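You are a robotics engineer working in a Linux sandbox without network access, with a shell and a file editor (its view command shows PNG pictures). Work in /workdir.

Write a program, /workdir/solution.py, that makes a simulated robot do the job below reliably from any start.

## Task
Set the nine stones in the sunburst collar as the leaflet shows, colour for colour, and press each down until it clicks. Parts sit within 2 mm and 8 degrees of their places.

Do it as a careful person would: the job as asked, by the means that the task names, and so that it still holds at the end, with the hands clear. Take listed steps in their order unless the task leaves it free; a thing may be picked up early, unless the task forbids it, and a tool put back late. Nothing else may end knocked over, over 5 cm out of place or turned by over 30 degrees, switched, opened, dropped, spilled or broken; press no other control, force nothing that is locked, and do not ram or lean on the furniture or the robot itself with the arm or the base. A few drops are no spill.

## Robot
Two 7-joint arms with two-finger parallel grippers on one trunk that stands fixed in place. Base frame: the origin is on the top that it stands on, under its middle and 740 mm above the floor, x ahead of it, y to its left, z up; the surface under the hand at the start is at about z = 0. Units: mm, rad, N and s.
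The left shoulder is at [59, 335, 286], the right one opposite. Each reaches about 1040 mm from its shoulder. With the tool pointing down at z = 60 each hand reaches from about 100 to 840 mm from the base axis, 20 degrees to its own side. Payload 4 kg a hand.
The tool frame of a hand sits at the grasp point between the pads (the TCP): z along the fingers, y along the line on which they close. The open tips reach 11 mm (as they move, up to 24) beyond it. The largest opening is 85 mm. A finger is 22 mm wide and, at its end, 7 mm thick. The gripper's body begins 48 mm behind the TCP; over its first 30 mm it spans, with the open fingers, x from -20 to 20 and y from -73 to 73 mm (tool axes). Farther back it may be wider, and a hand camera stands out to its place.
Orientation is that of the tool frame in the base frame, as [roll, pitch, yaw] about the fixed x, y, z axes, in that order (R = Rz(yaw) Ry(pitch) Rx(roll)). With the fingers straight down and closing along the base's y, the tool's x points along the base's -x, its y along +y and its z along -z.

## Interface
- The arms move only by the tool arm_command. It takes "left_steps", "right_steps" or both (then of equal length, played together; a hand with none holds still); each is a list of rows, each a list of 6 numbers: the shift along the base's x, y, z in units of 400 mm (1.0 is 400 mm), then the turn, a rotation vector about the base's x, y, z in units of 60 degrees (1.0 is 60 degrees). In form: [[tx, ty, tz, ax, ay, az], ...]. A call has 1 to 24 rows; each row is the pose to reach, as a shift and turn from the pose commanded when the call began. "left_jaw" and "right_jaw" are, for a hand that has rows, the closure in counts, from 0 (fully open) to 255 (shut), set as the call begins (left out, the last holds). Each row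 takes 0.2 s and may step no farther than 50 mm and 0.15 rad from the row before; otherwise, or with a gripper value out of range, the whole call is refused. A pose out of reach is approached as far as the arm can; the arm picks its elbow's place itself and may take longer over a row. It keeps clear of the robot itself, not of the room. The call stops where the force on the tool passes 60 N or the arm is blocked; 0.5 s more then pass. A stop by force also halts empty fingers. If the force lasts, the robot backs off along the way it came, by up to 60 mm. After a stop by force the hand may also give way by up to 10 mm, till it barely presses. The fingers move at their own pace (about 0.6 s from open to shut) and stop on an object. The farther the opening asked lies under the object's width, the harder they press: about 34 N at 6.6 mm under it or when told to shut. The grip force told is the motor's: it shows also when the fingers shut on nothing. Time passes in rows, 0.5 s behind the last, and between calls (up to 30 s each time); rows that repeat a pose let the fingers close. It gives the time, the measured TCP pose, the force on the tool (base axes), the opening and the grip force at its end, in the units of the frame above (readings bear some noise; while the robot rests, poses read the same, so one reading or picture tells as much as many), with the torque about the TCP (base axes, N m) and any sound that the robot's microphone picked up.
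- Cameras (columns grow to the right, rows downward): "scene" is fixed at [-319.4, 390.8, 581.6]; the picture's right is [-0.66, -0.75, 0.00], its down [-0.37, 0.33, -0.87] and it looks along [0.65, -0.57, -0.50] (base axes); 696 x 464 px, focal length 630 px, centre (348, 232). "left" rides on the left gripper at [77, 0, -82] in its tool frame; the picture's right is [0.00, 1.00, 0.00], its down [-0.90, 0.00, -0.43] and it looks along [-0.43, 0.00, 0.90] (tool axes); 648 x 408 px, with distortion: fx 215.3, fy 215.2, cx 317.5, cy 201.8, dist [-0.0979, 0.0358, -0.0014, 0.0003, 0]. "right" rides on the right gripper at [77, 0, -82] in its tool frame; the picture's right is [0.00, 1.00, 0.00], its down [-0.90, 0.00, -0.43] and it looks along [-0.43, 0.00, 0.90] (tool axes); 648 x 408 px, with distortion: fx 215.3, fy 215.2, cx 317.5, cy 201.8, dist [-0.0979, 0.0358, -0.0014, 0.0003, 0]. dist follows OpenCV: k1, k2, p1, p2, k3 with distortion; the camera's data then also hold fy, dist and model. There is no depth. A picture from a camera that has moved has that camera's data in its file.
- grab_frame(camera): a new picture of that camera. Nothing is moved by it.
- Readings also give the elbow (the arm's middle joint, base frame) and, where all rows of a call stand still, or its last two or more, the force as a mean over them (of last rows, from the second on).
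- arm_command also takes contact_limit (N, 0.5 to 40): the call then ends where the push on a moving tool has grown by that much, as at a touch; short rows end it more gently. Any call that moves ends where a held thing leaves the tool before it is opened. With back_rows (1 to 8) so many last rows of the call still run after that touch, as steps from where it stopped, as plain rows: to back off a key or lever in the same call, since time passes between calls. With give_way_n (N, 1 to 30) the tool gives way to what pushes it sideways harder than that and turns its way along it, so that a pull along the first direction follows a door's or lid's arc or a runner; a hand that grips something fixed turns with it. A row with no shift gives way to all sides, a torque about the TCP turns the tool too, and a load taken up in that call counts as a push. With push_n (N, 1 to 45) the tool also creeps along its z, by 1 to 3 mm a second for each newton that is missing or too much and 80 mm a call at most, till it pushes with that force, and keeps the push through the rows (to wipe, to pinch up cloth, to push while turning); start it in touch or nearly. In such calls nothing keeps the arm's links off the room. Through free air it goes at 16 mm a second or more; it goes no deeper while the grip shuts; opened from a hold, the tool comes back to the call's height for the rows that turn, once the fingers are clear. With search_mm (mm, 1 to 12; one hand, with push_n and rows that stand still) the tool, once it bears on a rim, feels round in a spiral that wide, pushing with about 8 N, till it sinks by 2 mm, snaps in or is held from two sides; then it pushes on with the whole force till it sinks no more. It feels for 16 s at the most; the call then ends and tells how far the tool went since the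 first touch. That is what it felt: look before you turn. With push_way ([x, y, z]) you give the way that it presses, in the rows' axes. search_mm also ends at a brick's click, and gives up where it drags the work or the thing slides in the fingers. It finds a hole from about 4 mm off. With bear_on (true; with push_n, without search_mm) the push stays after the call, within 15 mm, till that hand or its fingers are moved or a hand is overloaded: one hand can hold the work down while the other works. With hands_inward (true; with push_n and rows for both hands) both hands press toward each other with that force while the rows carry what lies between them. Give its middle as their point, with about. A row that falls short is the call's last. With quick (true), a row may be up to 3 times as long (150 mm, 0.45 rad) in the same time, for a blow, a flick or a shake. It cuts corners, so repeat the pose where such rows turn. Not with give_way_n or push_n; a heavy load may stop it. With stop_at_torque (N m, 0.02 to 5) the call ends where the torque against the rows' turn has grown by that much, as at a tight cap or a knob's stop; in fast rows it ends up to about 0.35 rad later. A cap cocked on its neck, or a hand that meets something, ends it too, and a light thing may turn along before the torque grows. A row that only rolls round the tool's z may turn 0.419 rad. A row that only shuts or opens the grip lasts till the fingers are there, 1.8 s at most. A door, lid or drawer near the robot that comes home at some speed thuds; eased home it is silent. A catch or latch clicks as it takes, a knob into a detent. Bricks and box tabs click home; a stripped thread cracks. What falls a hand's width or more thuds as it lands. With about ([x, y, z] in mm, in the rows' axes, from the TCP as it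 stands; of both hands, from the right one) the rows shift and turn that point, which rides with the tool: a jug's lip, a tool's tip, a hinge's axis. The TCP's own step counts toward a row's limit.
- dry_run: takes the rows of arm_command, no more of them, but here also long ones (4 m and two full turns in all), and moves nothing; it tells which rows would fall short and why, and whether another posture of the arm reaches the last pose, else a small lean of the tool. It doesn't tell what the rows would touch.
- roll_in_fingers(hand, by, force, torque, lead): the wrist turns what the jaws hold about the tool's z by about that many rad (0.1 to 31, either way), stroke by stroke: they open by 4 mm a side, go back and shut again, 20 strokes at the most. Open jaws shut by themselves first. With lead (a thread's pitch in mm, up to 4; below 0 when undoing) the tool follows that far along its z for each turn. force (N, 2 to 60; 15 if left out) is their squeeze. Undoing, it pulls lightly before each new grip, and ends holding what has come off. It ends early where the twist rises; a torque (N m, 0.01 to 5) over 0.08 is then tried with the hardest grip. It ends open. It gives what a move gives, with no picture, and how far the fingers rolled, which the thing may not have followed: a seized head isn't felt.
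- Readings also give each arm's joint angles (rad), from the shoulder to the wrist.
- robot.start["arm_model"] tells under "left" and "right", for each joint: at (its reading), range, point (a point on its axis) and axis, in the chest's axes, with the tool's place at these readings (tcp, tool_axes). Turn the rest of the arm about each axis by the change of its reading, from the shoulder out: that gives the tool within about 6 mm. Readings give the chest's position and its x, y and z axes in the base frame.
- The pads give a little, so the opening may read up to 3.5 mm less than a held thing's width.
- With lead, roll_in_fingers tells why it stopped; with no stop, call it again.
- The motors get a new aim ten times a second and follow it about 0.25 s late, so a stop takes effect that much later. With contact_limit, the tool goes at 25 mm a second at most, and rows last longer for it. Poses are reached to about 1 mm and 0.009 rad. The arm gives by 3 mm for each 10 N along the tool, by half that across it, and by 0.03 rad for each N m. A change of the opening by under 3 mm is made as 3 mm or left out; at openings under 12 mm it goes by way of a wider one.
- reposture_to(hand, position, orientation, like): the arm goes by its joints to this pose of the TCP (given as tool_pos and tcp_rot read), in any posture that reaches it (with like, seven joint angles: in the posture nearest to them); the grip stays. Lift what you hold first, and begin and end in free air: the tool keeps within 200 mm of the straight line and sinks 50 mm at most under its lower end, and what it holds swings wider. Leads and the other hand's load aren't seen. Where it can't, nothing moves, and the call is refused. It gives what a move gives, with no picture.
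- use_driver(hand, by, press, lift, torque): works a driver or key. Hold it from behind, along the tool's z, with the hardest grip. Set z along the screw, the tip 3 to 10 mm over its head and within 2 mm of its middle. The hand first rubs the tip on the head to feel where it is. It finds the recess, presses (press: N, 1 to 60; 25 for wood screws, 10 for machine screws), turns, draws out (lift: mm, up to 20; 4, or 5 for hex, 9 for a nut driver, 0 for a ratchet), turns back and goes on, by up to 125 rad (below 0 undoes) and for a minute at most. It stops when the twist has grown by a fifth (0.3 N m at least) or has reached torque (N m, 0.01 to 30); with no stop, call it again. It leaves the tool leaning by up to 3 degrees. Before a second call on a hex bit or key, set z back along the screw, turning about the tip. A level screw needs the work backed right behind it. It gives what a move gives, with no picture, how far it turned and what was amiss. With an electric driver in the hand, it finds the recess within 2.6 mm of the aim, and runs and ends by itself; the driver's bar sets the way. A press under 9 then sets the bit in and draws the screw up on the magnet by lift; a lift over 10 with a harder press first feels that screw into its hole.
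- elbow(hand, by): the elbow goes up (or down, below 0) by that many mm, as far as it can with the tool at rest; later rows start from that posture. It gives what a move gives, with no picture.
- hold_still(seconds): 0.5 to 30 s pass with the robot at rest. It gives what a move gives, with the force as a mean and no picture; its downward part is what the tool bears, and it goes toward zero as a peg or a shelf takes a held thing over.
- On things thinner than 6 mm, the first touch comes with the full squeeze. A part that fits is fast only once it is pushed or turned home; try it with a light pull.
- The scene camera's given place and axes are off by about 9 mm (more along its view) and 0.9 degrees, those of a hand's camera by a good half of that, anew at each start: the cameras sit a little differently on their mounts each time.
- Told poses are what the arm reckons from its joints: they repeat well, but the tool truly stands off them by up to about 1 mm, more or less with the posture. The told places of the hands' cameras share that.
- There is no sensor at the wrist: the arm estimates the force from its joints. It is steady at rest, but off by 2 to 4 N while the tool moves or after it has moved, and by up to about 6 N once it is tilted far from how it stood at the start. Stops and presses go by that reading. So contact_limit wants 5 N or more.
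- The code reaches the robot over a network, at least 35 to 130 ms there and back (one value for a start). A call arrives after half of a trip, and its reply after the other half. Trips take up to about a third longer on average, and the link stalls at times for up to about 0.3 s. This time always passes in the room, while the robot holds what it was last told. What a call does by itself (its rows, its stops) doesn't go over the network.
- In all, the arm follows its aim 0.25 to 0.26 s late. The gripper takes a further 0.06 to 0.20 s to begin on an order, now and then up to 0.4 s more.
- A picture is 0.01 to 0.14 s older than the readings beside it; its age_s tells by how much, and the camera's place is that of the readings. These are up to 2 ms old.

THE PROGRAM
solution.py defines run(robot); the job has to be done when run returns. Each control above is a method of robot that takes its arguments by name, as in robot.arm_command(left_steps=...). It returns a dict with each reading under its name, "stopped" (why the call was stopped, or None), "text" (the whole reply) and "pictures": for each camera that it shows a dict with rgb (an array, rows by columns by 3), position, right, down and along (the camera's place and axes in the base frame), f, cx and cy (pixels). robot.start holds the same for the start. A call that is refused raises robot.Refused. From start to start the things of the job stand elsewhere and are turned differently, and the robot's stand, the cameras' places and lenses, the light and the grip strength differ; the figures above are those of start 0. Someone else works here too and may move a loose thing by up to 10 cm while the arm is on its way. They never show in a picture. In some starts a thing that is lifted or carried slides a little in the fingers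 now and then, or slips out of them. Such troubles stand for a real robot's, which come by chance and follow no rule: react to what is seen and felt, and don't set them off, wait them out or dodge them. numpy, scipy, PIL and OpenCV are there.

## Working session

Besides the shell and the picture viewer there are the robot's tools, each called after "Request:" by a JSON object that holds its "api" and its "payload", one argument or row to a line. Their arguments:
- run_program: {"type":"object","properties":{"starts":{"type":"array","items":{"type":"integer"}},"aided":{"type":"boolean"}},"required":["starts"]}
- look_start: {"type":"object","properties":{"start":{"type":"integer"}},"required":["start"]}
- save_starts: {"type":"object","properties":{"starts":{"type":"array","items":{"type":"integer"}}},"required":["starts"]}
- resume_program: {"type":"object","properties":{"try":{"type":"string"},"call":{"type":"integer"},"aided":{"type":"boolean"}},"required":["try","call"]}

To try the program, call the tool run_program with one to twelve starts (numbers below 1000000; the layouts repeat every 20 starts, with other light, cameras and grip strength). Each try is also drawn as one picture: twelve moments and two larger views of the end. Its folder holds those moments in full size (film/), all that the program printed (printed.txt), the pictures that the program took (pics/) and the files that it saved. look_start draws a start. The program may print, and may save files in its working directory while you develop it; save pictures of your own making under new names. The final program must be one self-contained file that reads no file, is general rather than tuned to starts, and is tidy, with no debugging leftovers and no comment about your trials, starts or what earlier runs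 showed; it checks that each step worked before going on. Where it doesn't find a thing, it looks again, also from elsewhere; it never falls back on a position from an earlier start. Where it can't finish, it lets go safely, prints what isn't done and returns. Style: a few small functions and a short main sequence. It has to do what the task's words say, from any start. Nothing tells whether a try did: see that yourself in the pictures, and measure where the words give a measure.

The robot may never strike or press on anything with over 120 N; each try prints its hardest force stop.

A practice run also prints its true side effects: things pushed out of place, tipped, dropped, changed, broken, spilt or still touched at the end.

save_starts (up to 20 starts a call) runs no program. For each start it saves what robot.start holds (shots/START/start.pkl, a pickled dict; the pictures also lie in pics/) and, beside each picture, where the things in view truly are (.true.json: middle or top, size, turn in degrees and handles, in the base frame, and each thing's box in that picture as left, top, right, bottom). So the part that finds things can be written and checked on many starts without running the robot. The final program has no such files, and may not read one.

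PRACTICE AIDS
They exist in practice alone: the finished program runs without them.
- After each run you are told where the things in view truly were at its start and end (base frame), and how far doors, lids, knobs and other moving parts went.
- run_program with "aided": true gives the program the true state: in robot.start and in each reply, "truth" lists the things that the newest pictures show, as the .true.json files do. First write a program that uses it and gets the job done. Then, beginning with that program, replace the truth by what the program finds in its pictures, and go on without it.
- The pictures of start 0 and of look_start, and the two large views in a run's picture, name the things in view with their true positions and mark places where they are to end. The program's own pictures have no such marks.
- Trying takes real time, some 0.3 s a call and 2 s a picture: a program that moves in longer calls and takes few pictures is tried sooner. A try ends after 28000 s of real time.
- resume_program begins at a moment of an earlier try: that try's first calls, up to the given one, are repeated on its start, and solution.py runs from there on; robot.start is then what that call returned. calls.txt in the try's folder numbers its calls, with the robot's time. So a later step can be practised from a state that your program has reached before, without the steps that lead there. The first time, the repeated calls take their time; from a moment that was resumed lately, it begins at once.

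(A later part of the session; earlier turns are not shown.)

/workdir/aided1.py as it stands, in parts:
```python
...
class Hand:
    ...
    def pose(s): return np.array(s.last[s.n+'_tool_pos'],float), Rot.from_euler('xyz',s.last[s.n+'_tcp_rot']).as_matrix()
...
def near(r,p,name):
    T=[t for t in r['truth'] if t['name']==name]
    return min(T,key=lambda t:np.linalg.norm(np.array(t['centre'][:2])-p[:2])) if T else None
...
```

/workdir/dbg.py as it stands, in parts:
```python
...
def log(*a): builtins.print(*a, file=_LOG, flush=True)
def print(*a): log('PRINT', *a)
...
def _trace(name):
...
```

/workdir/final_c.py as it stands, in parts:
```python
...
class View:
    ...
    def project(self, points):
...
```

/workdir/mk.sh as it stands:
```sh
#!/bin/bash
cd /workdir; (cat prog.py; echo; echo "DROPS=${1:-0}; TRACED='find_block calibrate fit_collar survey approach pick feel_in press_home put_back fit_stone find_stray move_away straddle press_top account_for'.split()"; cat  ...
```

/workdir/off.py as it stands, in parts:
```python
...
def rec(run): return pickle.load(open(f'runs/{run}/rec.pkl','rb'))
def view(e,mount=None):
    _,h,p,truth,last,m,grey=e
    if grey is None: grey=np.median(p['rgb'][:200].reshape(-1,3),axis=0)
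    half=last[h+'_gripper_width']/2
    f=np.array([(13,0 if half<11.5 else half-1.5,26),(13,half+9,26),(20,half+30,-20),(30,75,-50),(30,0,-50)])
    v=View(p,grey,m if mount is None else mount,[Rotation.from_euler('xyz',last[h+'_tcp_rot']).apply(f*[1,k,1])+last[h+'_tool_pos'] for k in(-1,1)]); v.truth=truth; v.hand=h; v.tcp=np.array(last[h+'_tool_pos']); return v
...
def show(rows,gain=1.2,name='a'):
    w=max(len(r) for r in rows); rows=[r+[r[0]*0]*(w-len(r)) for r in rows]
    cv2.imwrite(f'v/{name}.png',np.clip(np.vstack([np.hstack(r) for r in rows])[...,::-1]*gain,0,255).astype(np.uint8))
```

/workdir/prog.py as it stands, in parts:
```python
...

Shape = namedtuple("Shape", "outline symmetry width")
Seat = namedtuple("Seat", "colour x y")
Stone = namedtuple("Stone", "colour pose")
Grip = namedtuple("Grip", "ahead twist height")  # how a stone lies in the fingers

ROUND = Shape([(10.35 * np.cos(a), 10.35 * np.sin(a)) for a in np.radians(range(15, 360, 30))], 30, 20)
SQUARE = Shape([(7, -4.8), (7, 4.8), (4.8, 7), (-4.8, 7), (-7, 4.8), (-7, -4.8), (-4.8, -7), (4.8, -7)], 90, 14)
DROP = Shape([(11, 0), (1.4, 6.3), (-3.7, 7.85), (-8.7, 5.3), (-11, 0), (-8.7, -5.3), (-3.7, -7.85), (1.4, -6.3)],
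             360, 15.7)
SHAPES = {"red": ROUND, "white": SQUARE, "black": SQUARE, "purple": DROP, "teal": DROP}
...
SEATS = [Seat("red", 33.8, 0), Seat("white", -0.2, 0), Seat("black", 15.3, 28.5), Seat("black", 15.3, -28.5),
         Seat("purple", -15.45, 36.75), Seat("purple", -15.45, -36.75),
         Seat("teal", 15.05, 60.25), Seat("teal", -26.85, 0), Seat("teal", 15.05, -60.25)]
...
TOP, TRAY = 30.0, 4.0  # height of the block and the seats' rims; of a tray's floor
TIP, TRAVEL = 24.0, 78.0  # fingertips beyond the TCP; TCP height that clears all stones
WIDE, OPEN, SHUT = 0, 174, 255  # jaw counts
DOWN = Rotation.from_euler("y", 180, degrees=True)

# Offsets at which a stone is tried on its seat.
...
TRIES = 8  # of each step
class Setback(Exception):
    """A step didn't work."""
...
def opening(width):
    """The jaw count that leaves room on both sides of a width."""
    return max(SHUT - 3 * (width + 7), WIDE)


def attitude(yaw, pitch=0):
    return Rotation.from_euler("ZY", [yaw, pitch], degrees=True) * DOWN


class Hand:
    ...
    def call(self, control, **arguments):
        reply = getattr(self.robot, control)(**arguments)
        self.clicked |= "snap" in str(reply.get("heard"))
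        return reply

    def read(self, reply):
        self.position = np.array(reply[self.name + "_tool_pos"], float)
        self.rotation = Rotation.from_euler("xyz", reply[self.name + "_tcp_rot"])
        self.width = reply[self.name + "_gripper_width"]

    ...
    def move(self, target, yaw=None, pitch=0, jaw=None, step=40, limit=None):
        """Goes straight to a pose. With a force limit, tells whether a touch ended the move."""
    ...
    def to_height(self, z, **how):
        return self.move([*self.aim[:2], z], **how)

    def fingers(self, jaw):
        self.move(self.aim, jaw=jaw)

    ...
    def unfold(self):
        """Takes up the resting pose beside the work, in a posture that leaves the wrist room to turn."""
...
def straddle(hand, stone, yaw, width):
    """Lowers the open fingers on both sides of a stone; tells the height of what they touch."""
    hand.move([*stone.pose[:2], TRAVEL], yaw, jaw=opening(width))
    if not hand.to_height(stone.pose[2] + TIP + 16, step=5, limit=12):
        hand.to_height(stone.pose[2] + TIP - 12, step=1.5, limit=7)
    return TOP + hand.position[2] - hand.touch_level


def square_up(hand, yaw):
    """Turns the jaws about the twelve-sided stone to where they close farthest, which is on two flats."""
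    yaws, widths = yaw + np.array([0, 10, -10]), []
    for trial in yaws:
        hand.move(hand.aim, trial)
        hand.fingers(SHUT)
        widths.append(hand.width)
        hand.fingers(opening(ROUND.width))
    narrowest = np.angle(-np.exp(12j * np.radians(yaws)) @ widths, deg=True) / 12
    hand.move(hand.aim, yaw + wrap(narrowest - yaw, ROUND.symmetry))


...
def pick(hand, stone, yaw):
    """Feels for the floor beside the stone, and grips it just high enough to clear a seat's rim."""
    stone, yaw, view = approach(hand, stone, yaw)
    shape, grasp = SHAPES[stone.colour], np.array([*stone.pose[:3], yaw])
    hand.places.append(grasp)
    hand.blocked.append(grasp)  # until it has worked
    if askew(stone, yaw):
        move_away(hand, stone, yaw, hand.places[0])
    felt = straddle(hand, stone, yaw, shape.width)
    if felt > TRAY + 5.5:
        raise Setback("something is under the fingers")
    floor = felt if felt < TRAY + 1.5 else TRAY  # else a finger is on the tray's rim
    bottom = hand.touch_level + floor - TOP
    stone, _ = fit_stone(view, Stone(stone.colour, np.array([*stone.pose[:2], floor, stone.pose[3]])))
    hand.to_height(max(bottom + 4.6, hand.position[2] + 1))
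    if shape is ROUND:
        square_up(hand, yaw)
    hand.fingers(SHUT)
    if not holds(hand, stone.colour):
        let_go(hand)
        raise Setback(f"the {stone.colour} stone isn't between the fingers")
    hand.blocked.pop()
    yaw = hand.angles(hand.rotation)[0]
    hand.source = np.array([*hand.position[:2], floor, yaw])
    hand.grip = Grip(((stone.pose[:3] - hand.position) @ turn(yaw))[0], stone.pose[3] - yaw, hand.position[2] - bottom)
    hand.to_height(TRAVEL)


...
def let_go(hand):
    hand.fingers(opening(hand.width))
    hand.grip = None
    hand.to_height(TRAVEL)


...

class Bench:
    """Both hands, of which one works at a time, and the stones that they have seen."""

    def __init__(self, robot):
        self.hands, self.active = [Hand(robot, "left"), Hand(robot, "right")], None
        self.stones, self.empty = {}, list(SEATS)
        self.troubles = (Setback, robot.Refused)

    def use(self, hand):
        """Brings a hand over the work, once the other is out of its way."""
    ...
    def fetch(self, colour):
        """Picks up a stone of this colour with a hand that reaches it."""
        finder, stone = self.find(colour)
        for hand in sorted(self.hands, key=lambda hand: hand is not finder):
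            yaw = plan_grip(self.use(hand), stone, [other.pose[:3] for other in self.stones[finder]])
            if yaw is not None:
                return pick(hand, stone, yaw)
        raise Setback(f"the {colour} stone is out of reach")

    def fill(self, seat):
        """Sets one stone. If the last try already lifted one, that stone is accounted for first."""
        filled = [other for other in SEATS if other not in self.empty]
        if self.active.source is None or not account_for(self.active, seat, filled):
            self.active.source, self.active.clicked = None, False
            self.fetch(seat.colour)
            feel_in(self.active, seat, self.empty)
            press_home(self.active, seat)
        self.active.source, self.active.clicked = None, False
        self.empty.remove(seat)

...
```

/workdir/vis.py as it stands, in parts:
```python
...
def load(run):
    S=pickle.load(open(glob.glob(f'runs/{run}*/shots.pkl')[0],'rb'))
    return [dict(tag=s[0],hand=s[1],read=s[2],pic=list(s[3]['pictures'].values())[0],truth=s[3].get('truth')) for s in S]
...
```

```bash
cd /workdir && cat ana.py; cat off.py | head -60; python - <<'E'
import json,glob
f=sorted(glob.glob('shots/*/pics/*.true.json'))[0]
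print(f); t=json.load(open(f))
for x in (t if isinstance(t,list) else t.values()):
    print(str(x)[:420])
    
E
```

```text
import sys,re
from off import *
def runs(pat): return sorted([g.split('/')[1] for p in pat for g in glob.glob(f'runs/{p}*/rec.pkl')],key=lambda s:(s[:3],int(s.split('start')[1].split('_')[0])))
def placements(run):
    R=rec(run); out=[]; lev={}; cur=None; pic=None
    for e in R:
        if e[0]=='pic': pic=e
        if e[0]=='move' and e[2] and e[1] not in lev: lev[e[1]]=e[3][e[1]+'_tool_pos'][2]
        if e[0]=='pick': cur=dict(run=run,colour=e[1][0][0],grip=e[2],touch=[],press=[],hand=pic[1],w=None); out.append(cur)
        if cur and e[0]=='fit_collar' and not cur.get('done'): cur['collar']=e[2]; cur['pic']=pic
        if e[0]=='move' and cur and e[2] and 'collar' in cur and not cur.get('done'):
            p=np.array(e[3][e[1]+'_tool_pos']); z=p[2]-lev[e[1]]-cur['grip'][3]
            (cur['touch'] if e[2]==7 else cur['press']).append((round(z,1),'snap' in e[3]['text'],p)); cur['w']=cur['w'] or e[3][e[1]+'_gripper_width']
        if cur and e[0] in('press_home','put_back'): cur['done']=e[0]
    return out
if __name__=='__main__':
    for run in runs(sys.argv[1:]):
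        P=placements(run); L=open(f'runs/{run}/log.txt').read()
        print(run,' '.join(p['colour'][0]+'%.1f'%p['grip'][3]+'('+','.join(str(t[0])+'*'*t[1] for t in p['touch'])+'|'+','.join(str(t[0])+'*'*t[1] for t in p['press'])+')' for p in P))
        for l in L.split('\n'):
            if l.startswith(('PRINT','Traceback')): print('     ',l[:140])
import pickle, glob, numpy as np, cv2, importlib, prog
from prog import *
np.set_printoptions(suppress=True,linewidth=200)
def rec(run): return pickle.load(open(f'runs/{run}/rec.pkl','rb'))
def view(e,mount=None):
    _,h,p,truth,last,m,grey=e
    if grey is None: grey=np.median(p['rgb'][:200].reshape(-1,3),axis=0)
    half=last[h+'_gripper_width']/2
    f=np.array([(13,0 if half<11.5 else half-1.5,26),(13,half+9,26),(20,half+30,-20),(30,75,-50),(30,0,-50)])
    v=View(p,grey,m if mount is None else mount,[Rotation.from_euler('xyz',last[h+'_tcp_rot']).apply(f*[1,k,1])+last[h+'_tool_pos'] for k in(-1,1)]); v.truth=truth; v.hand=h; v.tcp=np.array(last[h+'_tool_pos']); return v
def views(R): return [view(e) for e in R if e[0]=='pic']
def show(rows,gain=1.2,name='a'):
    w=max(len(r) for r in rows); rows=[r+[r[0]*0]*(w-len(r)) for r in rows]
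    cv2.imwrite(f'v/{name}.png',np.clip(np.vstack([np.hstack(r) for r in rows])[...,::-1]*gain,0,255).astype(np.uint8))
shots/0/pics/000_left.true.json
0.0
[{'name': 'round stone', 'centre': [365.0, 140.0, 10.0], 'size': [20.0, 20.0, 12.0], 'yaw': -96.0, 'tilt': 0, 'foot_top_z': [4.0, 16.0], 'box': [277, 111, 290, 125]}, {'name': 'square stone', 'centre': [296.0, -271.0, 10.0], 'size': [14.0, 14.0, 12.0], 'yaw': -115.0, 'tilt': 0, 'foot_top_z': [4.0, 16.0], 'box': [-65, 43, -21, 67]}, {'name': 'square stone', 'centre': [272.0, 104.0, 10.0], 'size': [14.0, 14.0, 12.0], '
```

```bash
cd /workdir && (cat prog.py; cat <<'E'


def run(robot):
    bench = Bench(robot)
    for h in bench.hands: h.unfold()
    for h in bench.hands:
        bench.use(h)
        h.move([280, -150 * h.side, 110], 90 * h.side)
        for yaw in (90, 70):
            print(h.name, yaw)
            for x in (130, 180, 230, 320, 410):
                line = ''
                for y in (-290, -220, -150, -90, 100, 200, 280):
                    tgt = np.array([x, y * h.side, 78.0]); rows = []
                    for i in range(1, 9):
                        R = attitude((90 + (yaw - 90) * i / 8) * h.side, 50 * i / 8)
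                        rows.append([*((tgt - h.aim) * i / 8 / 400), *(R * h.aim_turn.inv()).as_rotvec(degrees=True) / 60])
                    rows.append(list(np.array(rows[-1]) - [0, 0, 50 / 400, 0, 0, 0]))
                    t = h.call('dry_run', **{h.name + '_steps': rows})['text']
                    line += ' X' if 'short' in t else ' .'
                print(x, line)
E
) > solution.py
```

```text
(no output)
```

Request:
{"api": "run_program", "payload": {
  "starts": [7],
  "aided": true
}}

```text
start 7: the program ran to its end; ended at 48 s after 150 calls; force stops 0; side effects: none; picture: runs/026_start7/film.png
truly, at the start (base frame, mm): round stone middle [234.0, 92.0, 10.0], turned -117.0 degrees; square stone middle [289.0, -275.0, 10.0], turned -135.0 degrees; square stone middle [134.0, 91.0, 10.0], turned -59.0 degrees; square stone middle [194.0, -244.0, 10.0], turned -99.0 degrees; drop stone middle [210.0, -198.0, 10.0], turned -124.0 degrees; drop stone middle [184.0, 141.0, 10.0], turned -93.0 degrees; drop stone middle [258.0, -211.0, 10.0], turned -80.0 degrees; drop stone middle [243.0, -259.0, 10.0], turned -84.0 degrees; drop stone middle [134.0, 142.0, 10.0], turned -69.0 degrees; collar leaflet middle [498.0, -91.0, 133.0], turned -90.0 degrees; sunburst collar middle [261.0, -55.0, 27.0], turned -90.0 degrees; spare stone middle [308.0, -228.0, 10.0], turned -88.0 degrees; spare stone middle [184.0, 92.0, 10.0], turned -104.0 degrees; stone tray middle [183.0, 117.0, 5.0], turned -89.0 degrees; charm leaflet middle [509.0, -540.0, 133.0], turned -90.0 degrees; spare bead middle [315.0, -381.0, 11.0], turned -90.0 degrees
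truly, at the end (base frame, mm): round stone middle [234.0, 92.0, 10.0], turned -117.0 degrees; square stone middle [289.0, -275.0, 10.0], turned -135.0 degrees; square stone middle [134.0, 91.0, 10.0], turned -59.0 degrees; square stone middle [194.0, -244.0, 10.0], turned -99.0 degrees; drop stone middle [210.0, -198.0, 10.0], turned -124.0 degrees; drop stone middle [184.0, 141.0, 10.0], turned -93.0 degrees; drop stone middle [258.0, -211.0, 10.0], turned -80.0 degrees; drop stone middle [243.0, -259.0, 10.0], turned -84.0 degrees; drop stone middle [134.0, 142.0, 10.0], turned -69.0 degrees; stone tray middle [183.0, 117.0, 5.0], turned -89.0 degrees; spare stone middle [184.0, 92.0, 10.0], turned -104.0 degrees; sunburst collar middle [261.0, -55.0, 27.0], turned -90.0 degrees; collar leaflet middle [498.0, -91.0, 133.0], turned -90.0 degrees; polishing cloth middle [158.0, 603.0, 16.0], its own corners [[74.0, 637.0, 1.0], [54.0, 555.0, 2.0], [224.0, 605.0, 1.0], [195.0, 728.0, 1.0]], 32% lying open; spare stone middle [308.0, -228.0, 10.0], turned -88.0 degrees; stone tray middle [249.0, -236.0, 5.0], turned -108.0 degrees
left 90
130  X . . X X X X
180  . . . X X X X
230  . . . . X X X
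320  . . . . . . .
410  . . . . . . .
left 70
130  X . . . X X X
180  . . . . X X X
230  . . . . . . .
320  . . . . . . .
410  . . . . . . .
right 90
130  X . . X X X X
180  . . . X X X X
230  . . . . X X X
320  . . . . . . .
410  . . . . . . .
right 70
130  X . . . X X X
180  . . . . X X X
230  . . . . . . .
320  . . . . . . .
410  . . . . . . .
```

```bash
cd /workdir && cp final_c.py solution.py
```

```text
(no output)
```

```bash
cd /workdir && python - <<'E'
s=open('prog.py').read()
def rep(a,b):
    global s
    assert s.count(a)==1,(s.count(a),a); s=s.replace(a,b)
rep('''Shape = namedtuple("Shape", "outline symmetry width")''','''Shape = namedtuple("Shape", "outline symmetry width span")  # gripped across more than its span, a stone can be rolled''')
rep('''np.radians(range(15, 360, 30))], 30, 20)''','''np.radians(range(15, 360, 30))], 30, 20, 18)''')
rep('''(4.8, -7)], 90, 14)''','''(4.8, -7)], 90, 14, 13)''')
rep('''360, 15.7)''','''360, 15.7, 17)''')
rep('''def square_up(hand, yaw):''','''def feel_floor(hand, stone, yaw, width):
    """Straddles a stone; tells the height of the floor that it lies on."""
    felt = straddle(hand, stone, yaw, width)
    if felt > TRAY + 5.5:
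        raise Setback("something is under the fingers")
    return felt if felt < TRAY + 1.5 else TRAY  # else a finger is on the tray's rim


def square_up(hand, yaw):''')
rep('''    felt = straddle(hand, stone, yaw, shape.width)
    if felt > TRAY + 5.5:
        raise Setback("something is under the fingers")
    floor = felt if felt < TRAY + 1.5 else TRAY  # else a finger is on the tray's rim
''','''    floor = feel_floor(hand, stone, yaw, shape.width)
''')
rep('''class Bench:''','''def gauge(hand, z):
    """The width on which the fingers shut at this height."""
    hand.fingers(opening(LONGEST))
    hand.to_height(z)
    hand.fingers(SHUT)
    return hand.width


def roll_over(hand, yaw, pitch):
    """Lets the held stone down at a free place, tilted so far that it settles on its next face."""
    hand.grip, hand.source = Grip(0, 0, 0), hand.places[0]
    hand.to_height(TRAVEL)
    hand.move([*hand.source[:2], TRAVEL] - attitude(yaw, pitch).apply([0, 0, TIP - 5]) * [1, 1, 0], yaw, pitch)
    hand.to_height(TIP - 8, pitch=pitch, step=2, limit=7)
    hand.move(hand.aim, pitch=pitch, jaw=opening(hand.width))
    hand.grip = hand.source = None
    hand.to_height(TRAVEL, pitch=pitch)


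def stand_up(hand, stone, yaw):
    """Rolls a stone that may have fallen over, always the same way, until the fingers feel its crown on top."""
    rolling = 70 * hand.side
    for rolled in range(TRIES):
        stone, yaw, _ = approach(hand, stone, yaw)
        hand.places.append(np.array([*stone.pose[:3], yaw]))
        hand.blocked.append(hand.places[-1])  # until it has worked
        bottom = hand.touch_level + feel_floor(hand, stone, rolling if rolled else yaw, LONGEST) - TOP
        hand.blocked.pop()
        above, crown, belt = [gauge(hand, z) for z in np.maximum(bottom + np.array([13.5, 10.5, 2]), hand.position[2] + 1)]
        if above < 3 and crown < belt - 2.5:
            let_go(hand)
            return stone, yaw
        roll_over(hand, *((rolling, 50) if belt > SHAPES[stone.colour].span else (rolling - 90 * hand.side, 0)))
        stone = Stone(stone.colour, np.array([*hand.places[0][:2], TRAY, 0]))
    raise Setback(f"the {stone.colour} stone doesn't stand up")


class Bench:''')
rep('''WIDE, OPEN, SHUT = 0, 174, 255  # jaw counts
''','''WIDE, OPEN, SHUT = 0, 174, 255  # jaw counts
LONGEST = 24  # no stone is longer, however it lies
''')
rep('''        self.stones, self.empty = {}, list(SEATS)
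''','''        self.stones, self.empty = {}, list(SEATS)
        self.upset = set()  # colours of which a stone may have fallen over
''')
rep('''            if yaw is not None:
                return pick(hand, stone, yaw)''','''            if yaw is not None:
                return pick(hand, *(stand_up(hand, stone, yaw) if colour in self.upset else (stone, yaw)))''')
rep('''        filled = [other for other in SEATS if other not in self.empty]
''','''        filled = [other for other in SEATS if other not in self.empty]
        if self.active.source is not None:
            self.upset.add(seat.colour)
''')
open('prog.py','w').write(s)
E
cat > dbg2.py <<'E'

# ---- tumble test: each stone is let fall from a tilted hand, stood up again, and then set
def _truth(hand, near):
    r = hand.robot.r.grab_frame(camera=hand.name)
    ts = [t for t in r.get('truth', []) if 'stone' in t['name'] and 'tray' not in t['name']]
    if not ts: return None
    t = min(ts, key=lambda t: np.linalg.norm(np.array(t['centre'][:2]) - near[:2]))
    return t['name'], t['centre'], 'tilt', t['tilt'], 'yaw', t['yaw'], t.get('foot_top_z')
_ap = approach
def approach(hand, stone, yaw):
    r = _ap(hand, stone, yaw)
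    e = [x for x in _REC if x[0] == 'pic'][-1]
    ts = [t for t in (e[3] or []) if 'stone' in t['name'] and 'tray' not in t['name']]
    if ts:
        t = min(ts, key=lambda t: np.linalg.norm(np.array(t['centre'][:2]) - r[0].pose[:2]))
        log('TRUE', stone.colour, t['centre'], 'tilt', t['tilt'], 'yaw', t['yaw'], t.get('foot_top_z'), 'err', (r[0].pose[:2] - t['centre'][:2]).round(1))
    return r
for _n in ('gauge', 'roll_over', 'stand_up'): _trace(_n)
if TUMBLE:
    _feel = feel_in; _rng = np.random.default_rng(); _n = {}
    def feel_in(hand, seat, empty):
        _n[seat] = _n.get(seat, 0) + 1
        if _n[seat] == 1 and SEATS.index(seat) in TUMBLE:
            hand.move([*hand.source[:2], TRAVEL], hand.side * _rng.uniform(20, 80), 0)
            p = _rng.uniform(50, 62)
            hand.move([*hand.source[:2], _rng.uniform(45, 75)], hand.side * _rng.uniform(50, 80), p)
            hand.move(hand.aim, pitch=p, jaw=SHUT - 3 * (hand.width + 6))
            hand.to_height(TRAVEL); hand.fingers(SHUT); log('FORCED DROP'); raise Setback('forced')
        return _feel(hand, seat, empty)
E
cat > mk2.sh <<'E'
#!/bin/bash
cd /workdir; ./mk.sh ${2:-0}; sed -i 's/s.calls > 800/s.calls > 1500/' solution.py; (echo "TUMBLE=[$1]"; cat dbg2.py) >> solution.py; python -m py_compile solution.py
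E
chmod +x mk2.sh; ./mk2.sh 0,1,2,4,7
cat > su.py <<'E'
import sys,glob,re
for d in sorted(glob.glob(f'runs/{sys.argv[1]}_start*'),key=lambda s:int(s.split('start')[1])):
    if len(sys.argv)>2 and d.split('start')[1] not in sys.argv[2:]: continue
    print('==',d); on=False; line=''
    for l in open(d+'/log.txt'):
        l=l.strip()
        if l.startswith('TRUE'): m=re.search(r'TRUE (\w+) .*tilt (\S+)',l); last=f'{m[1][0]}{m[2]}'+('' if ', 10.0]' in l else '@'+l.split(']')[0].split()[-1])
        elif l.startswith('# gauge'):
            g=l.split()[-1]
            line+=(f' {last}:' if not on else '/')+(g if 'SETB' in l else '%.0f'%float(g)); on=True; continue
        elif l.startswith('# roll_over'): line+='>' if ' 50)' in l else '~'
        elif l.startswith('# stand_up') and 'SETBACK' not in l: line+=' OK'
        elif l.startswith('FORCED'): line+='\n  DROP'
        elif l.startswith(('PRINT','Traceback')) and 'forced' not in l: line+=' ['+l[6:90].replace('Setback: ','')+']'
        if l.startswith(('TRUE','# roll')): on=False
    print(line)
E
```

```text
(no output)
```

Request:
{"api": "run_program", "payload": {
  "starts": [400,403,405,408],
  "aided": true
}}

```text
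start 400: the program ran to its end; ended at 377 s after 277 calls; force stops 1, the hardest at 60 N; side effects: none; picture: runs/027_start400/film.png
truly, at the start (base frame, mm): round stone middle [365.0, 140.0, 10.0], turned -96.0 degrees; square stone middle [296.0, -271.0, 10.0], turned -115.0 degrees; square stone middle [272.0, 104.0, 10.0], turned -39.0 degrees; square stone middle [196.0, -275.0, 10.0], turned -79.0 degrees; drop stone middle [195.0, -226.0, 10.0], turned -104.0 degrees; drop stone middle [302.0, 169.0, 10.0], turned -73.0 degrees; drop stone middle [245.0, -221.0, 10.0], turned -59.0 degrees; drop stone middle [247.0, -272.0, 10.0], turned -64.0 degrees; drop stone middle [255.0, 152.0, 10.0], turned -48.0 degrees; collar leaflet middle [590.0, -22.0, 133.0], turned -80.0 degrees; spare bead middle [365.0, -381.0, 11.0], turned -90.0 degrees; spare stone middle [297.0, -220.0, 10.0], turned -68.0 degrees; ribbed bead middle [315.0, -381.0, 8.0], turned -90.0 degrees; sunburst collar middle [311.0, -55.0, 27.0], turned -90.0 degrees; ring bead middle [365.0, -429.0, 8.0], turned -90.0 degrees; spare stone middle [319.0, 122.0, 10.0], turned -84.0 degrees
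truly, at the end (base frame, mm): round stone middle [388.0, 142.0, 10.0], turned -117.0 degrees; square stone middle [296.0, -271.0, 10.0], turned -115.0 degrees; square stone middle [242.0, 168.0, 10.0], turned 12.0 degrees; square stone middle [196.0, -275.0, 10.0], turned -79.0 degrees; drop stone middle [195.0, -226.0, 10.0], turned -104.0 degrees; drop stone middle [308.0, 173.0, 10.0], turned -80.0 degrees; drop stone middle [245.0, -221.0, 10.0], turned -59.0 degrees; drop stone middle [247.0, -272.0, 10.0], turned -64.0 degrees; drop stone middle [265.0, 169.0, 10.0], turned -78.0 degrees; sunburst collar middle [311.0, -55.0, 27.0], turned -90.0 degrees; spare stone middle [319.0, 124.0, 10.0], turned -102.0 degrees; collar leaflet middle [590.0, -22.0, 133.0], turned -80.0 degrees; polishing cloth middle [209.0, 603.0, 16.0], its own corners [[124.0, 637.0, 1.0], [104.0, 555.0, 2.0], [274.0, 605.0, 1.0], [245.0, 728.0, 1.0]], 32% lying open; stone tray middle [316.0, 165.0, 5.0], turned -85.0 degrees; spare stone middle [297.0, -220.0, 10.0], turned -68.0 degrees; stone tray middle [245.0, -248.0, 5.0], turned -88.0 degrees

start 403: the program ran to its end; ended at 582 s after 440 calls; force stops 0; side effects: none; picture: runs/027_start403/film.png
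truly, at the start (base frame, mm): round stone middle [360.0, 166.0, 10.0], turned -108.0 degrees; square stone middle [405.0, -231.0, 10.0], turned -116.0 degrees; square stone middle [262.0, 149.0, 10.0], turned -50.0 degrees; square stone middle [305.0, -233.0, 10.0], turned -80.0 degrees; drop stone middle [305.0, -183.0, 10.0], turned -105.0 degrees; drop stone middle [304.0, 206.0, 10.0], turned -84.0 degrees; drop stone middle [355.0, -180.0, 10.0], turned -61.0 degrees; drop stone middle [356.0, -230.0, 10.0], turned -65.0 degrees; drop stone middle [254.0, 199.0, 10.0], turned -60.0 degrees; collar leaflet middle [590.0, 90.0, 133.0], turned -99.0 degrees; spare stone middle [311.0, 157.0, 10.0], turned -95.0 degrees; stone tray middle [307.0, 182.0, 5.0], turned -80.0 degrees; spare stone middle [407.0, -180.0, 10.0], turned -69.0 degrees; stone tray middle [355.0, -207.0, 5.0], turned -89.0 degrees; sunburst collar middle [311.0, -5.0, 27.0], turned -90.0 degrees; spare bead middle [365.0, -331.0, 11.0], turned -90.0 degrees
truly, at the end (base frame, mm): round stone middle [344.0, -5.0, 33.0], turned -179.0 degrees; square stone middle [405.0, -231.0, 10.0], turned -116.0 degrees; square stone middle [366.0, 157.0, 10.0], turned 42.0 degrees; square stone middle [305.0, -233.0, 10.0], turned -80.0 degrees; drop stone middle [305.0, -183.0, 10.0], turned -105.0 degrees; drop stone middle [307.0, 230.0, 10.0], turned -91.0 degrees; drop stone middle [355.0, -180.0, 10.0], turned -61.0 degrees; drop stone middle [356.0, -230.0, 10.0], turned -65.0 degrees; drop stone middle [248.0, 211.0, 10.0], turned -56.0 degrees; sunburst collar middle [310.0, -5.0, 27.0], turned -90.0 degrees; spare stone middle [309.0, 172.0, 10.0], turned -94.0 degrees; collar leaflet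 middle [590.0, 90.0, 133.0], turned -99.0 degrees; spare stone middle [407.0, -180.0, 10.0], turned -69.0 degrees; polishing cloth middle [209.0, 653.0, 16.0], its own corners [[124.0, 687.0, 1.0], [104.0, 605.0, 2.0], [274.0, 655.0, 1.0], [245.0, 778.0, 1.0]], 32% lying open; stone tray middle [302.0, 196.0, 5.0], turned -79.0 degrees; stone tray middle [355.0, -207.0, 5.0], turned -89.0 degrees

start 405: the program ran to its end; ended at 461 s after 351 calls; force stops 0; side effects: none; picture: runs/027_start405/film.png
truly, at the start (base frame, mm): round stone middle [283.0, 169.0, 10.0], turned -107.0 degrees; square stone middle [412.0, -201.0, 10.0], turned -113.0 degrees; square stone middle [185.0, 151.0, 10.0], turned -50.0 degrees; square stone middle [313.0, -208.0, 10.0], turned -77.0 degrees; drop stone middle [311.0, -158.0, 10.0], turned -102.0 degrees; drop stone middle [227.0, 210.0, 10.0], turned -84.0 degrees; drop stone middle [360.0, -153.0, 10.0], turned -58.0 degrees; drop stone middle [363.0, -203.0, 10.0], turned -62.0 degrees; drop stone middle [177.0, 202.0, 10.0], turned -59.0 degrees; sunburst collar middle [311.0, -5.0, 27.0], turned -90.0 degrees; spare stone middle [412.0, -150.0, 10.0], turned -66.0 degrees; collar leaflet middle [604.0, 41.0, 133.0], turned -90.0 degrees; stone tray middle [230.0, 185.0, 5.0], turned -80.0 degrees; spare stone middle [234.0, 160.0, 10.0], turned -95.0 degrees; stone tray middle [361.0, -179.0, 5.0], turned -86.0 degrees; spare bead middle [365.0, -331.0, 11.0], turned -90.0 degrees
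truly, at the end (base frame, mm): round stone middle [344.0, -5.0, 33.0], turned -60.0 degrees; square stone middle [412.0, -201.0, 10.0], turned -113.0 degrees; square stone middle [150.0, 217.0, 11.0], turned -103.0 degrees; square stone middle [313.0, -208.0, 10.0], turned -77.0 degrees; drop stone middle [311.0, -158.0, 10.0], turned -102.0 degrees; drop stone middle [295.0, 155.0, 10.0], turned -86.0 degrees; drop stone middle [360.0, -153.0, 10.0], turned -58.0 degrees; drop stone middle [363.0, -203.0, 10.0], turned -62.0 degrees; drop stone middle [181.0, 206.0, 10.0], turned -59.0 degrees; sunburst collar middle [310.0, -5.0, 27.0], turned -90.0 degrees; spare stone middle [412.0, -150.0, 10.0], turned -66.0 degrees; spare stone middle [238.0, 164.0, 10.0], turned -95.0 degrees; collar leaflet middle [604.0, 41.0, 133.0], turned -90.0 degrees; stone tray middle [361.0, -179.0, 5.0], turned -86.0 degrees; polishing cloth middle [208.0, 653.0, 16.0], its own corners [[124.0, 687.0, 1.0], [104.0, 605.0, 2.0], [274.0, 655.0, 1.0], [245.0, 778.0, 1.0]], 32% lying open; stone tray middle [231.0, 187.0, 5.0], turned -80.0 degrees

start 408: the program ran to its end; ended at 759 s after 539 calls; force stops 0; side effects: none; picture: runs/027_start408/film.png
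truly, at the start (base frame, mm): round stone middle [358.0, 138.0, 10.0], turned -121.0 degrees; square stone middle [306.0, -201.0, 10.0], turned -114.0 degrees; square stone middle [258.0, 145.0, 10.0], turned -64.0 degrees; square stone middle [206.0, -206.0, 10.0], turned -78.0 degrees; drop stone middle [205.0, -157.0, 10.0], turned -103.0 degrees; drop stone middle [312.0, 191.0, 10.0], turned -98.0 degrees; drop stone middle [255.0, -152.0, 10.0], turned -59.0 degrees; drop stone middle [257.0, -202.0, 10.0], turned -63.0 degrees; drop stone middle [262.0, 196.0, 10.0], turned -73.0 degrees; collar leaflet middle [540.0, 56.0, 133.0], turned -93.0 degrees; spare stone middle [308.0, 141.0, 10.0], turned -109.0 degrees; stone tray middle [309.0, 166.0, 5.0], turned -94.0 degrees; spare stone middle [307.0, -150.0, 10.0], turned -67.0 degrees; sunburst collar middle [261.0, -5.0, 27.0], turned -90.0 degrees; stone tray middle [255.0, -178.0, 5.0], turned -87.0 degrees; spare bead middle [315.0, -331.0, 11.0], turned -90.0 degrees
truly, at the end (base frame, mm): round stone middle [294.0, -5.0, 33.0], turned 178.0 degrees; square stone middle [306.0, -201.0, 10.0], turned -114.0 degrees; square stone middle [367.0, 141.0, 11.0], turned -70.0 degrees; square stone middle [206.0, -206.0, 10.0], turned -78.0 degrees; drop stone middle [205.0, -157.0, 10.0], turned -103.0 degrees; drop stone middle [318.0, 222.0, 10.0], turned -70.0 degrees; drop stone middle [255.0, -152.0, 10.0], turned -59.0 degrees; drop stone middle [257.0, -202.0, 10.0], turned -63.0 degrees; drop stone middle [286.0, 224.0, 10.0], turned -76.0 degrees; charm bar middle [260.0, -492.0, 94.0], turned -90.0 degrees; sunburst collar middle [260.0, -5.0, 27.0], turned -91.0 degrees; collar leaflet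 middle [540.0, 56.0, 133.0], turned -93.0 degrees; spare bead middle [265.0, -379.0, 10.0], turned -90.0 degrees; spare stone middle [307.0, -150.0, 10.0], turned -67.0 degrees; barrel bead middle [215.0, -379.0, 10.0], turned -90.0 degrees; ring bead middle [315.0, -379.0, 8.0], turned -90.0 degrees
```

```bash
cd /workdir && cp final_c.py solution.py; python su.py 027
```

```text
== runs/027_start400

  DROP r180:0/one [stopped in row 1 (right hand): the held thing left the tool; the commanded ] r90@14.0:12/12/14~ [the hand doesn't get lined up with the red stone] [the hand doesn't get lined up with the red stone] r90@14.0:11/12/12~ [the hand doesn't get lined up with the red stone] r90@14.0:0/0/0~ r180:0/one [stopped in row 1 (right hand): the force on the tool passed its limit at 60] r180:0/0/3 OK [the red stone doesn't click] [the red stone has to be laid down again] [Not done: the red stone at (33.8, 0) of the collar.] [Not done: the white stone at (-0.2, 0) of the collar.] [Not done: the black stone at (15.3, 28.5) of the collar.] [Not done: the black stone at (15.3, -28.5) of the collar.] [Not done: the purple stone at (-15.45, 36.75) of the collar.] [Not done: the purple stone at (-15.45, -36.75) of the collar.] [Not done: the teal stone at (15.05, 60.25) of the collar.] [Not done: the teal stone at (-26.85, 0) of the collar.] [Not done: the teal stone at (15.05, -60.25) of the collar.]
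== runs/027_start403

  DROP r0:0/0/0~ r0:0/0/20 OK
  DROP w90@11.0:0/0/12 OK [the white stone isn't between the fingers] w90@11.0:0/0/14 OK [the white stone doesn't click] [the white stone has to be laid down again] w90@11.0:0/14/14> w180:0/0/14 OK [the white stone doesn't click] [the white stone has to be laid down again] w180:0/0/14 OK [the white stone doesn't click] [the white stone has to be laid down again] [Not done: the white stone at (-0.2, 0) of the collar.] [Not done: the black stone at (15.3, 28.5) of the collar.] [Not done: the black stone at (15.3, -28.5) of the collar.] [Not done: the purple stone at (-15.45, 36.75) of the collar.] [Not done: the purple stone at (-15.45, -36.75) of the collar.] [Not done: the teal stone at (15.05, 60.25) of the collar.] [Not done: the teal stone at (-26.85, 0) of the collar.] [Not done: the teal stone at (15.05, -60.25) of the collar.]
== runs/027_start405

  DROP r90:0/0/20 OK [the red stone doesn't click] [the red stone has to be laid down again] r90:0/20/20> r0:0/0/0~ [stopped in row 2 (right hand): the held thing left the tool; the commanded ] r0:0/0/20 OK
  DROP [the hand doesn't get lined up with the white stone] [the hand doesn't get lined up with the white stone] [the hand doesn't get lined up with the white stone] [the hand doesn't get lined up with the white stone] [the hand doesn't get lined up with the white stone] w0:0/0/0~ [the hand doesn't get lined up with the white stone] [the hand doesn't get lined up with the white stone] [Not done: the white stone at (-0.2, 0) of the collar.] [Not done: the black stone at (15.3, 28.5) of the collar.] [Not done: the black stone at (15.3, -28.5) of the collar.] [Not done: the purple stone at (-15.45, 36.75) of the collar.] [Not done: the purple stone at (-15.45, -36.75) of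 the collar.] [Not done: the teal stone at (15.05, 60.25) of the collar.] [Not done: the teal stone at (-26.85, 0) of the collar.] [Not done: the teal stone at (15.05, -60.25) of the collar.]
== runs/027_start408

  DROP r180:0/0/12 OK [the red stone isn't between the fingers] r90@14.0:12/12/12~ r90@14.0:0/20/20> r0:0/0/20 OK
  DROP w90@11.0:0/0/12 OK [the hand doesn't get lined up with the white stone] w90@11.0:0/0/12 OK [the white stone isn't between the fingers] w90@11.0:0/0/14 OK [the hand doesn't get lined up with the white stone] w90@11.0:0/11/12~ w90@11.0:0/14/14> w180:0/0/0~ w90@11.0:0/0/12 OK [the white stone doesn't click] [the white stone has to be laid down again] [the hand doesn't get lined up with the white stone] [no white stone was found] [Not done: the white stone at (-0.2, 0) of the collar.] [Not done: the black stone at (15.3, 28.5) of the collar.] [Not done: the black stone at (15.3, -28.5) of the collar.] [Not done: the purple stone at (-15.45, 36.75) of the collar.] [Not done: the purple stone at (-15.45, -36.75) of the collar.] [Not done: the teal stone at (15.05, 60.25) of the collar.] [Not done: the teal stone at (-26.85, 0) of the collar.] [Not done: the teal stone at (15.05, -60.25) of the collar.]
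```

```bash
cd /workdir && grep -v "fit_stone" runs/027_start403/log.txt | awk '/FORCED/{n++} n==1' | cut -c1-190 | head -75
```

```text
FORCED DROP
PRINT Setback: forced
68 r t 98.9 [359.5, 165.7, 77.8] yaw -51.8 w 0.0 27.5 F [-0.2, 0.0, -1.1]  
69 r t 99.8 [359.5, 165.7, 77.8] yaw -51.8 w 8.2 0.0 F [-0.2, 0.0, -1.2]  234
70 r t 100.6 [359.5, 165.8, 77.8] yaw -51.8 w 8.2 0.1 F [-0.2, 0.0, -1.2]  
# put_back (right) -> None
71 r t 102.5 [372.8, -5.9, 95.1] yaw 0.1 w 26.9 0.1 F [-2.2, -0.1, 0.0]  174
72 pic 15
# find_stray (view15 view12 [311.08 -5.04 30.00 -0.07] red ()) -> None
73 r t 103.9 [345.4, -5.2, 78.1] yaw -0.0 w 0.0 27.0 F [-0.7, 0.2, -0.9]  255
74 r t 104.7 [345.4, -5.7, 68.1] yaw -0.0 w 0.0 27.5 F [-1.7, -0.2, 0.5]  
75 r t 107.9 [345.0, -5.3, 53.5] yaw -0.0 w 0.0 24.2 F [-2.7, -0.6, 0.8] 7  TOUCH row 13 
76 r t 108.7 [345.4, -4.9, 78.1] yaw -0.0 w 0.0 27.5 F [-2.3, -0.4, 0.3]  
# press_top (right (red 33.80 0) (7 30)) -> -0.30
# account_for (right (red 33.80 0) ()) -> False
77 r t 110.5 [391.1, 174.9, 179.8] yaw 0.1 w 26.9 0.1 F [-2.7, -0.1, 0.0]  174
78 pic 16
# survey (right 80 180) -> ((red [340.10 190.67 4.00 -7.59]) (purple [302.97 206.87 4.00 21.39]) (teal [254.08 199.43 4.00 34.35]) (spare [311.05 156.94 4.00 0.000]) (white [261.22 148.24 4.
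80 r t 112.3 [340.0, 190.7, 78.3] yaw -7.6 w 26.9 0.1 F [-2.1, 0.5, 0.0]  174
81 pic 17
# approach (right (red [340.10 190.67 4.00 -7.59]) -7.59) -> ((red [339.59 190.38 4.00 -7.14]) -7.14 view17)
TRUE red [340.0, 191.0, 10.0] tilt 0 yaw -171.0 [4.0, 16.0] err [-0.4 -0.6]
83 r t 113.8 [339.5, 190.5, 77.9] yaw -7.1 w 30.8 0.1 F [-1.3, 1.5, -0.9]  162
84 r t 115.7 [339.6, 190.8, 43.5] yaw -7.0 w 30.8 0.0 F [-1.1, -0.2, 0.4] 12 
85 r t 119.5 [339.8, 190.9, 26.7] yaw -7.1 w 30.8 0.3 F [-2.0, -0.3, 0.6] 7  TOUCH row 16 
# straddle (right (red [339.59 190.38 4.00 -7.14]) -7.14 24) -> 2.90
86 r t 120.3 [339.9, 190.9, 26.7] yaw -7.0 w 30.8 0.0 F [-1.9, -0.3, 0.1]  162
87 r t 121.0 [339.3, 190.4, 40.2] yaw -7.1 w 30.8 0.0 F [-1.7, 0.0, -0.3]  
88 r t 122.0 [339.2, 190.4, 40.0] yaw -7.1 w 0.0 27.6 F [-1.7, 0.0, -0.2]  255
# gauge (right 40.20) -> 0.00
89 r t 123.1 [339.3, 190.4, 40.0] yaw -7.1 w 30.8 0.1 F [-1.6, 0.1, -0.2]  162
90 r t 124.0 [339.4, 190.4, 36.5] yaw -7.1 w 30.8 0.1 F [-2.2, 0.3, 0.1]  
91 r t 125.2 [339.7, 191.6, 39.2] yaw -7.1 w 0.0 27.3 F [0.0, 1.1, 3.6]  255
# gauge (right 37.20) -> 0.00
92 r t 126.4 [339.6, 190.1, 38.8] yaw -7.1 w 30.8 0.1 F [-1.8, -0.3, 2.0]  162
93 r t 127.1 [340.4, 195.0, 36.9] yaw -7.1 w 32.4 2.3 F [-3.3, 0.7, 12.3]  
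94 r t 128.4 [340.7, 193.1, 38.9] yaw -7.1 w 0.0 23.7 F [-1.6, -1.1, 16.6]  255
# gauge (right 28.70) -> 0.00
95 r t 129.5 [340.0, 190.6, 74.5] yaw -7.1 w 0.0 23.8 F [-2.6, 0.4, -0.3]  
96 r t 130.8 [359.3, 164.7, 75.1] yaw 20.2 w 0.0 24.2 F [-1.7, 0.7, 0.7]  
97 r t 134.6 [359.4, 164.4, 43.4] yaw 20.0 w 0.0 23.9 F [-0.7, 0.8, -0.8] 7 
98 r t 137.5 [359.6, 164.3, 27.1] yaw 20.0 w 0.0 24.1 F [-1.1, 0.1, 2.4] 7  TOUCH row 12 
99 r t 138.6 [359.7, 164.3, 27.4] yaw 20.0 w 8.2 0.0 F [-0.8, -0.9, 1.8]  234
100 r t 139.6 [359.5, 164.4, 78.3] yaw 20.0 w 8.2 0.1 F [-2.8, 0.3, -0.3]  
# roll_over (right 20 0) -> None
101 r t 140.9 [359.5, 164.9, 78.1] yaw -7.2 w 26.9 0.1 F [-1.7, -1.1, 0.3]  174
102 pic 18
104 r t 142.3 [338.7, 197.8, 77.5] yaw 9.8 w 26.9 0.0 F [-2.6, -0.8, 0.1]  174
105 pic 19
# approach (right (red [359.72 165.17 4.00 0.000]) -7.14) -> ((red [338.70 198.15 4.00 8.77]) 8.77 view19)
TRUE red [339.0, 198.0, 10.0] tilt 0 yaw -170.0 [4.0, 16.0] err [-0.3  0.1]
107 r t 145.1 [338.5, 198.1, 78.0] yaw -70.3 w 30.8 0.1 F [-0.5, -0.8, 0.5]  162
108 r t 147.0 [338.6, 197.7, 43.9] yaw -70.1 w 30.8 0.1 F [-1.3, -0.3, -0.2] 12 
109 r t 150.6 [338.6, 197.8, 26.7] yaw -70.1 w 30.8 0.1 F [-2.9, 0.4, 2.1] 7  TOUCH row 15 
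# straddle (right (red [338.70 198.15 4.00 8.77]) -70 24) -> 2.90
110 r t 151.3 [338.7, 197.9, 26.7] yaw -70.1 w 30.8 0.0 F [-2.8, 0.5, 1.8]  162
111 r t 152.1 [338.3, 196.9, 39.4] yaw -70.1 w 30.8 0.1 F [-1.5, 0.1, 0.4]  
112 r t 153.2 [338.8, 197.4, 39.8] yaw -70.1 w 0.0 27.2 F [-1.6, -0.5, 0.0]  255
# gauge (right 40.20) -> 0.00
113 r t 154.2 [338.8, 197.4, 39.8] yaw -70.1 w 30.8 0.0 F [-1.7, -0.4, 0.0]  162
114 r t 154.9 [338.5, 197.4, 37.7] yaw -70.1 w 30.8 0.1 F [-1.0, 1.1, -0.2]  
115 r t 156.2 [338.6, 198.2, 39.2] yaw -70.1 w 0.0 24.2 F [-2.8, -0.8, 2.8]  255
# gauge (right 37.20) -> 0.00
116 r t 157.4 [338.2, 197.7, 37.1] yaw -70.1 w 30.8 0.0 F [-1.6, 0.1, 0.9]  162
117 r t 158.2 [339.2, 197.4, 28.3] yaw -70.1 w 30.8 0.0 F [-2.0, 0.2, 0.4]  
118 r t 159.3 [338.6, 198.0, 28.1] yaw -70.1 w 19.9 33.8 F [-1.7, 0.0, 0.7]  255
# gauge (right 28.70) -> 19.90
119 r t 160.3 [338.6, 198.0, 28.0] yaw -70.1 w 27.7 0.0 F [-1.7, -0.1, 0.5]  174
120 r t 161.2 [338.1, 197.4, 78.7] yaw -70.1 w 27.7 0.2 F [-3.1, 0.5, -1.6]  
# stand_up (right (red [340.10 190.67 4.00 -7.59]) -7.59) -> ((red [338.70 198.15 4.00 8.77]) 8.77)
121 r t 163.8 [338.9, 197.9, 77.6] yaw 8.8 w 27.7 0.1 F [-0.7, 0.2, 0.8]  174
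122 pic 20
# approach (right (red [338.70 198.15 4.00 8.77]) 8.77) -> ((red [337.34 199.40 4.00 6.48]) 6.48 view20)
TRUE red [338.0, 200.0, 10.0] tilt 0 yaw -167.0 [4.0, 16.0] err [-0.7 -0.6]
124 r t 164.8 [337.6, 199.5, 78.8] yaw 6.7 w 27.7 0.0 F [0.6, -0.2, -0.1]  174
```

```bash
cd /workdir && grep -v "fit_stone" runs/027_start400/log.txt | grep -B14 -A3 -E "passed its limit|left the tool" | cut -c1-200 | head -70
```

```text
80 r t 120.2 [338.6, 204.0, 77.7] yaw -3.0 w 26.7 0.0 F [-0.4, -1.0, -1.5]  174
81 pic 17
# approach (right (red [338.60 204.47 4.00 -2.84]) -2.84) -> ((red [340.56 202.21 4.00 -5.91]) -5.91 view17)
TRUE red [339.0, 203.0, 10.0] tilt 180 yaw -155.0 [4.0, 16.0] err [ 1.6 -0.8]
83 r t 121.9 [340.8, 202.1, 77.9] yaw -5.8 w 30.7 0.0 F [-0.3, -0.1, -0.9]  162
84 r t 123.9 [341.0, 202.2, 43.8] yaw -5.8 w 30.7 0.0 F [0.8, -0.1, 0.5] 12 
85 r t 127.4 [341.2, 203.7, 32.4] yaw -5.8 w 30.7 0.0 F [0.2, -1.0, 1.8] 7  TOUCH row 15 
# straddle (right (red [340.56 202.21 4.00 -5.91]) -5.91 24) -> 8.10
86 r t 128.3 [341.2, 202.3, 32.2] yaw -5.8 w 30.7 0.2 F [-0.7, -0.1, 1.1]  162
87 r t 129.1 [341.1, 202.1, 41.0] yaw -5.9 w 30.7 0.1 F [0.8, -0.1, -2.4]  
88 r t 130.3 [340.8, 202.2, 41.0] yaw -5.8 w 0.0 32.8 F [0.3, 0.8, -0.9]  255
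# gauge (right 41.80) -> 0.00
89 r t 131.6 [340.8, 202.3, 41.0] yaw -5.8 w 30.7 0.1 F [0.3, 0.8, -0.9]  162
90 r t 132.4 [340.5, 202.3, 37.8] yaw -5.8 w 30.7 0.1 F [-0.4, -0.1, -1.1]  
91 r t 133.6 [340.4, 202.5, 38.1] yaw -5.8 w 0.0 32.9 F [-0.8, -0.8, -1.1]  255 stopped in row 1 (right hand): the held thing left the tool; the commanded pose is now the measured one
# gauge SETBACK stopped in row 1 (right hand): the held thing left the tool; the commanded pose is now the measured one
# stand_up SETBACK stopped in row 1 (right hand): the held thing left the tool; the commanded pose is now the measured one
PRINT Setback: stopped in row 1 (right hand): the held thing left the tool; the commanded pose is now the measured one
92 r t 134.4 [340.7, 201.6, 77.7] yaw -5.8 w 0.0 32.7 F [-0.2, 0.4, -0.9]  
# put_back (right) -> None
93 r t 136.1 [390.8, 124.6, 179.5] yaw 0.0 w 26.7 0.2 F [0.2, 0.5, -1.6]  174
--
183 r t 252.1 [394.8, 110.6, 78.1] yaw 5.9 w 26.7 0.0 F [-0.7, -0.2, -0.9]  174
184 pic 30
# approach (right (red [364.81 139.62 4.00 0.000]) 52.92) -> ((red [394.28 110.08 4.00 3.79]) 3.79 view30)
TRUE red [394.0, 110.0, 10.0] tilt 180 yaw -116.0 [4.0, 16.0] err [0.3 0.1]
186 r t 255.1 [394.3, 110.1, 77.5] yaw -70.0 w 30.7 0.1 F [-0.3, -1.4, -1.5]  162
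187 r t 257.1 [394.3, 109.7, 43.9] yaw -69.8 w 30.7 0.0 F [0.7, -0.3, 0.8] 12 
188 r t 260.2 [394.9, 109.8, 32.2] yaw -69.9 w 30.7 0.6 F [0.0, -0.8, 1.4] 7  TOUCH row 12 
# straddle (right (red [394.28 110.08 4.00 3.79]) -70 24) -> 7.90
189 r t 261.0 [394.9, 109.8, 32.2] yaw -69.9 w 30.7 0.2 F [-0.1, -0.8, 1.1]  162
190 r t 261.8 [394.1, 110.4, 41.8] yaw -69.9 w 30.7 0.0 F [0.0, 0.4, -1.2]  
191 r t 263.1 [394.8, 109.9, 41.8] yaw -69.9 w 0.0 33.0 F [0.1, 0.4, -1.4]  255
# gauge (right 41.80) -> 0.00
192 r t 264.1 [394.8, 109.9, 41.8] yaw -69.9 w 30.7 0.1 F [0.1, 0.4, -1.4]  162
193 r t 264.9 [394.9, 109.8, 38.2] yaw -69.9 w 30.7 0.1 F [-0.4, 0.3, -0.3]  
194 r t 266.0 [394.8, 110.3, 39.8] yaw -69.9 w 0.0 33.2 F [0.4, 0.1, 1.6]  255 stops so far: 1, the hardest at 60 N stopped in row 1 (right hand): the force on the tool passed its limit at 60 N (the r
# gauge SETBACK stopped in row 1 (right hand): the force on the tool passed its limit at 60 N (the readings are from after the stop); the commanded pose is now the measured one
# stand_up SETBACK stopped in row 1 (right hand): the force on the tool passed its limit at 60 N (the readings are from after the stop); the commanded pose is now the measured one
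PRINT Setback: stopped in row 1 (right hand): the force on the tool passed its limit at 60 N (the readings are from after the stop); the commanded pose is now the measured one
195 r t 266.8 [394.3, 110.5, 77.1] yaw -69.9 w 0.0 33.2 F [-0.1, -0.4, -1.4]   stops so far: 1, the hardest at 60 N
# put_back (right) -> None
196 r t 269.4 [390.3, 124.3, 180.2] yaw 0.3 w 26.7 0.1 F [1.4, 1.0, -0.7]  174 stops so far: 1, the hardest at 60 N
```

```bash
cd /workdir && cat > t21.py <<'E'
from off import *
import sys
rows=[];row=[]
for run in sorted(glob.glob(f'runs/{sys.argv[1]}_start*')):
    R=rec(run.split('/')[1]); seen=set()
    for e in R:
        if e[0]!='pic' or not e[3]: continue
        v=view(e)
        if abs(v.tcp[2]-78)>4: continue
        for t in e[3]:
            if 'stone' in t['name'] and 'tray' not in t['name'] and np.linalg.norm(np.array(t['centre'][:2])-v.tcp[:2])<12 and t['centre'][2]<20:
                key=(tuple(t['centre']),t['tilt'])
                if key in seen: continue
                seen.add(key)
                c=v.project(np.array([t['centre']]))[0].astype(int)
                im=cv2.resize(v.rgb[c[1]-30:c[1]+30,c[0]-30:c[0]+30],(150,150),interpolation=cv2.INTER_CUBIC)
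                cv2.putText(im,f"{run[-3:]}/{v.picture['n']} t{t['tilt']}",(2,12),0,.42,(255,255,0),1); row.append(im)
                if len(row)==9: rows.append(row); row=[]
if row: rows.append(row)
show(rows[:6],1.2)
E
python t21.py 027
```

```text
(no output)
```

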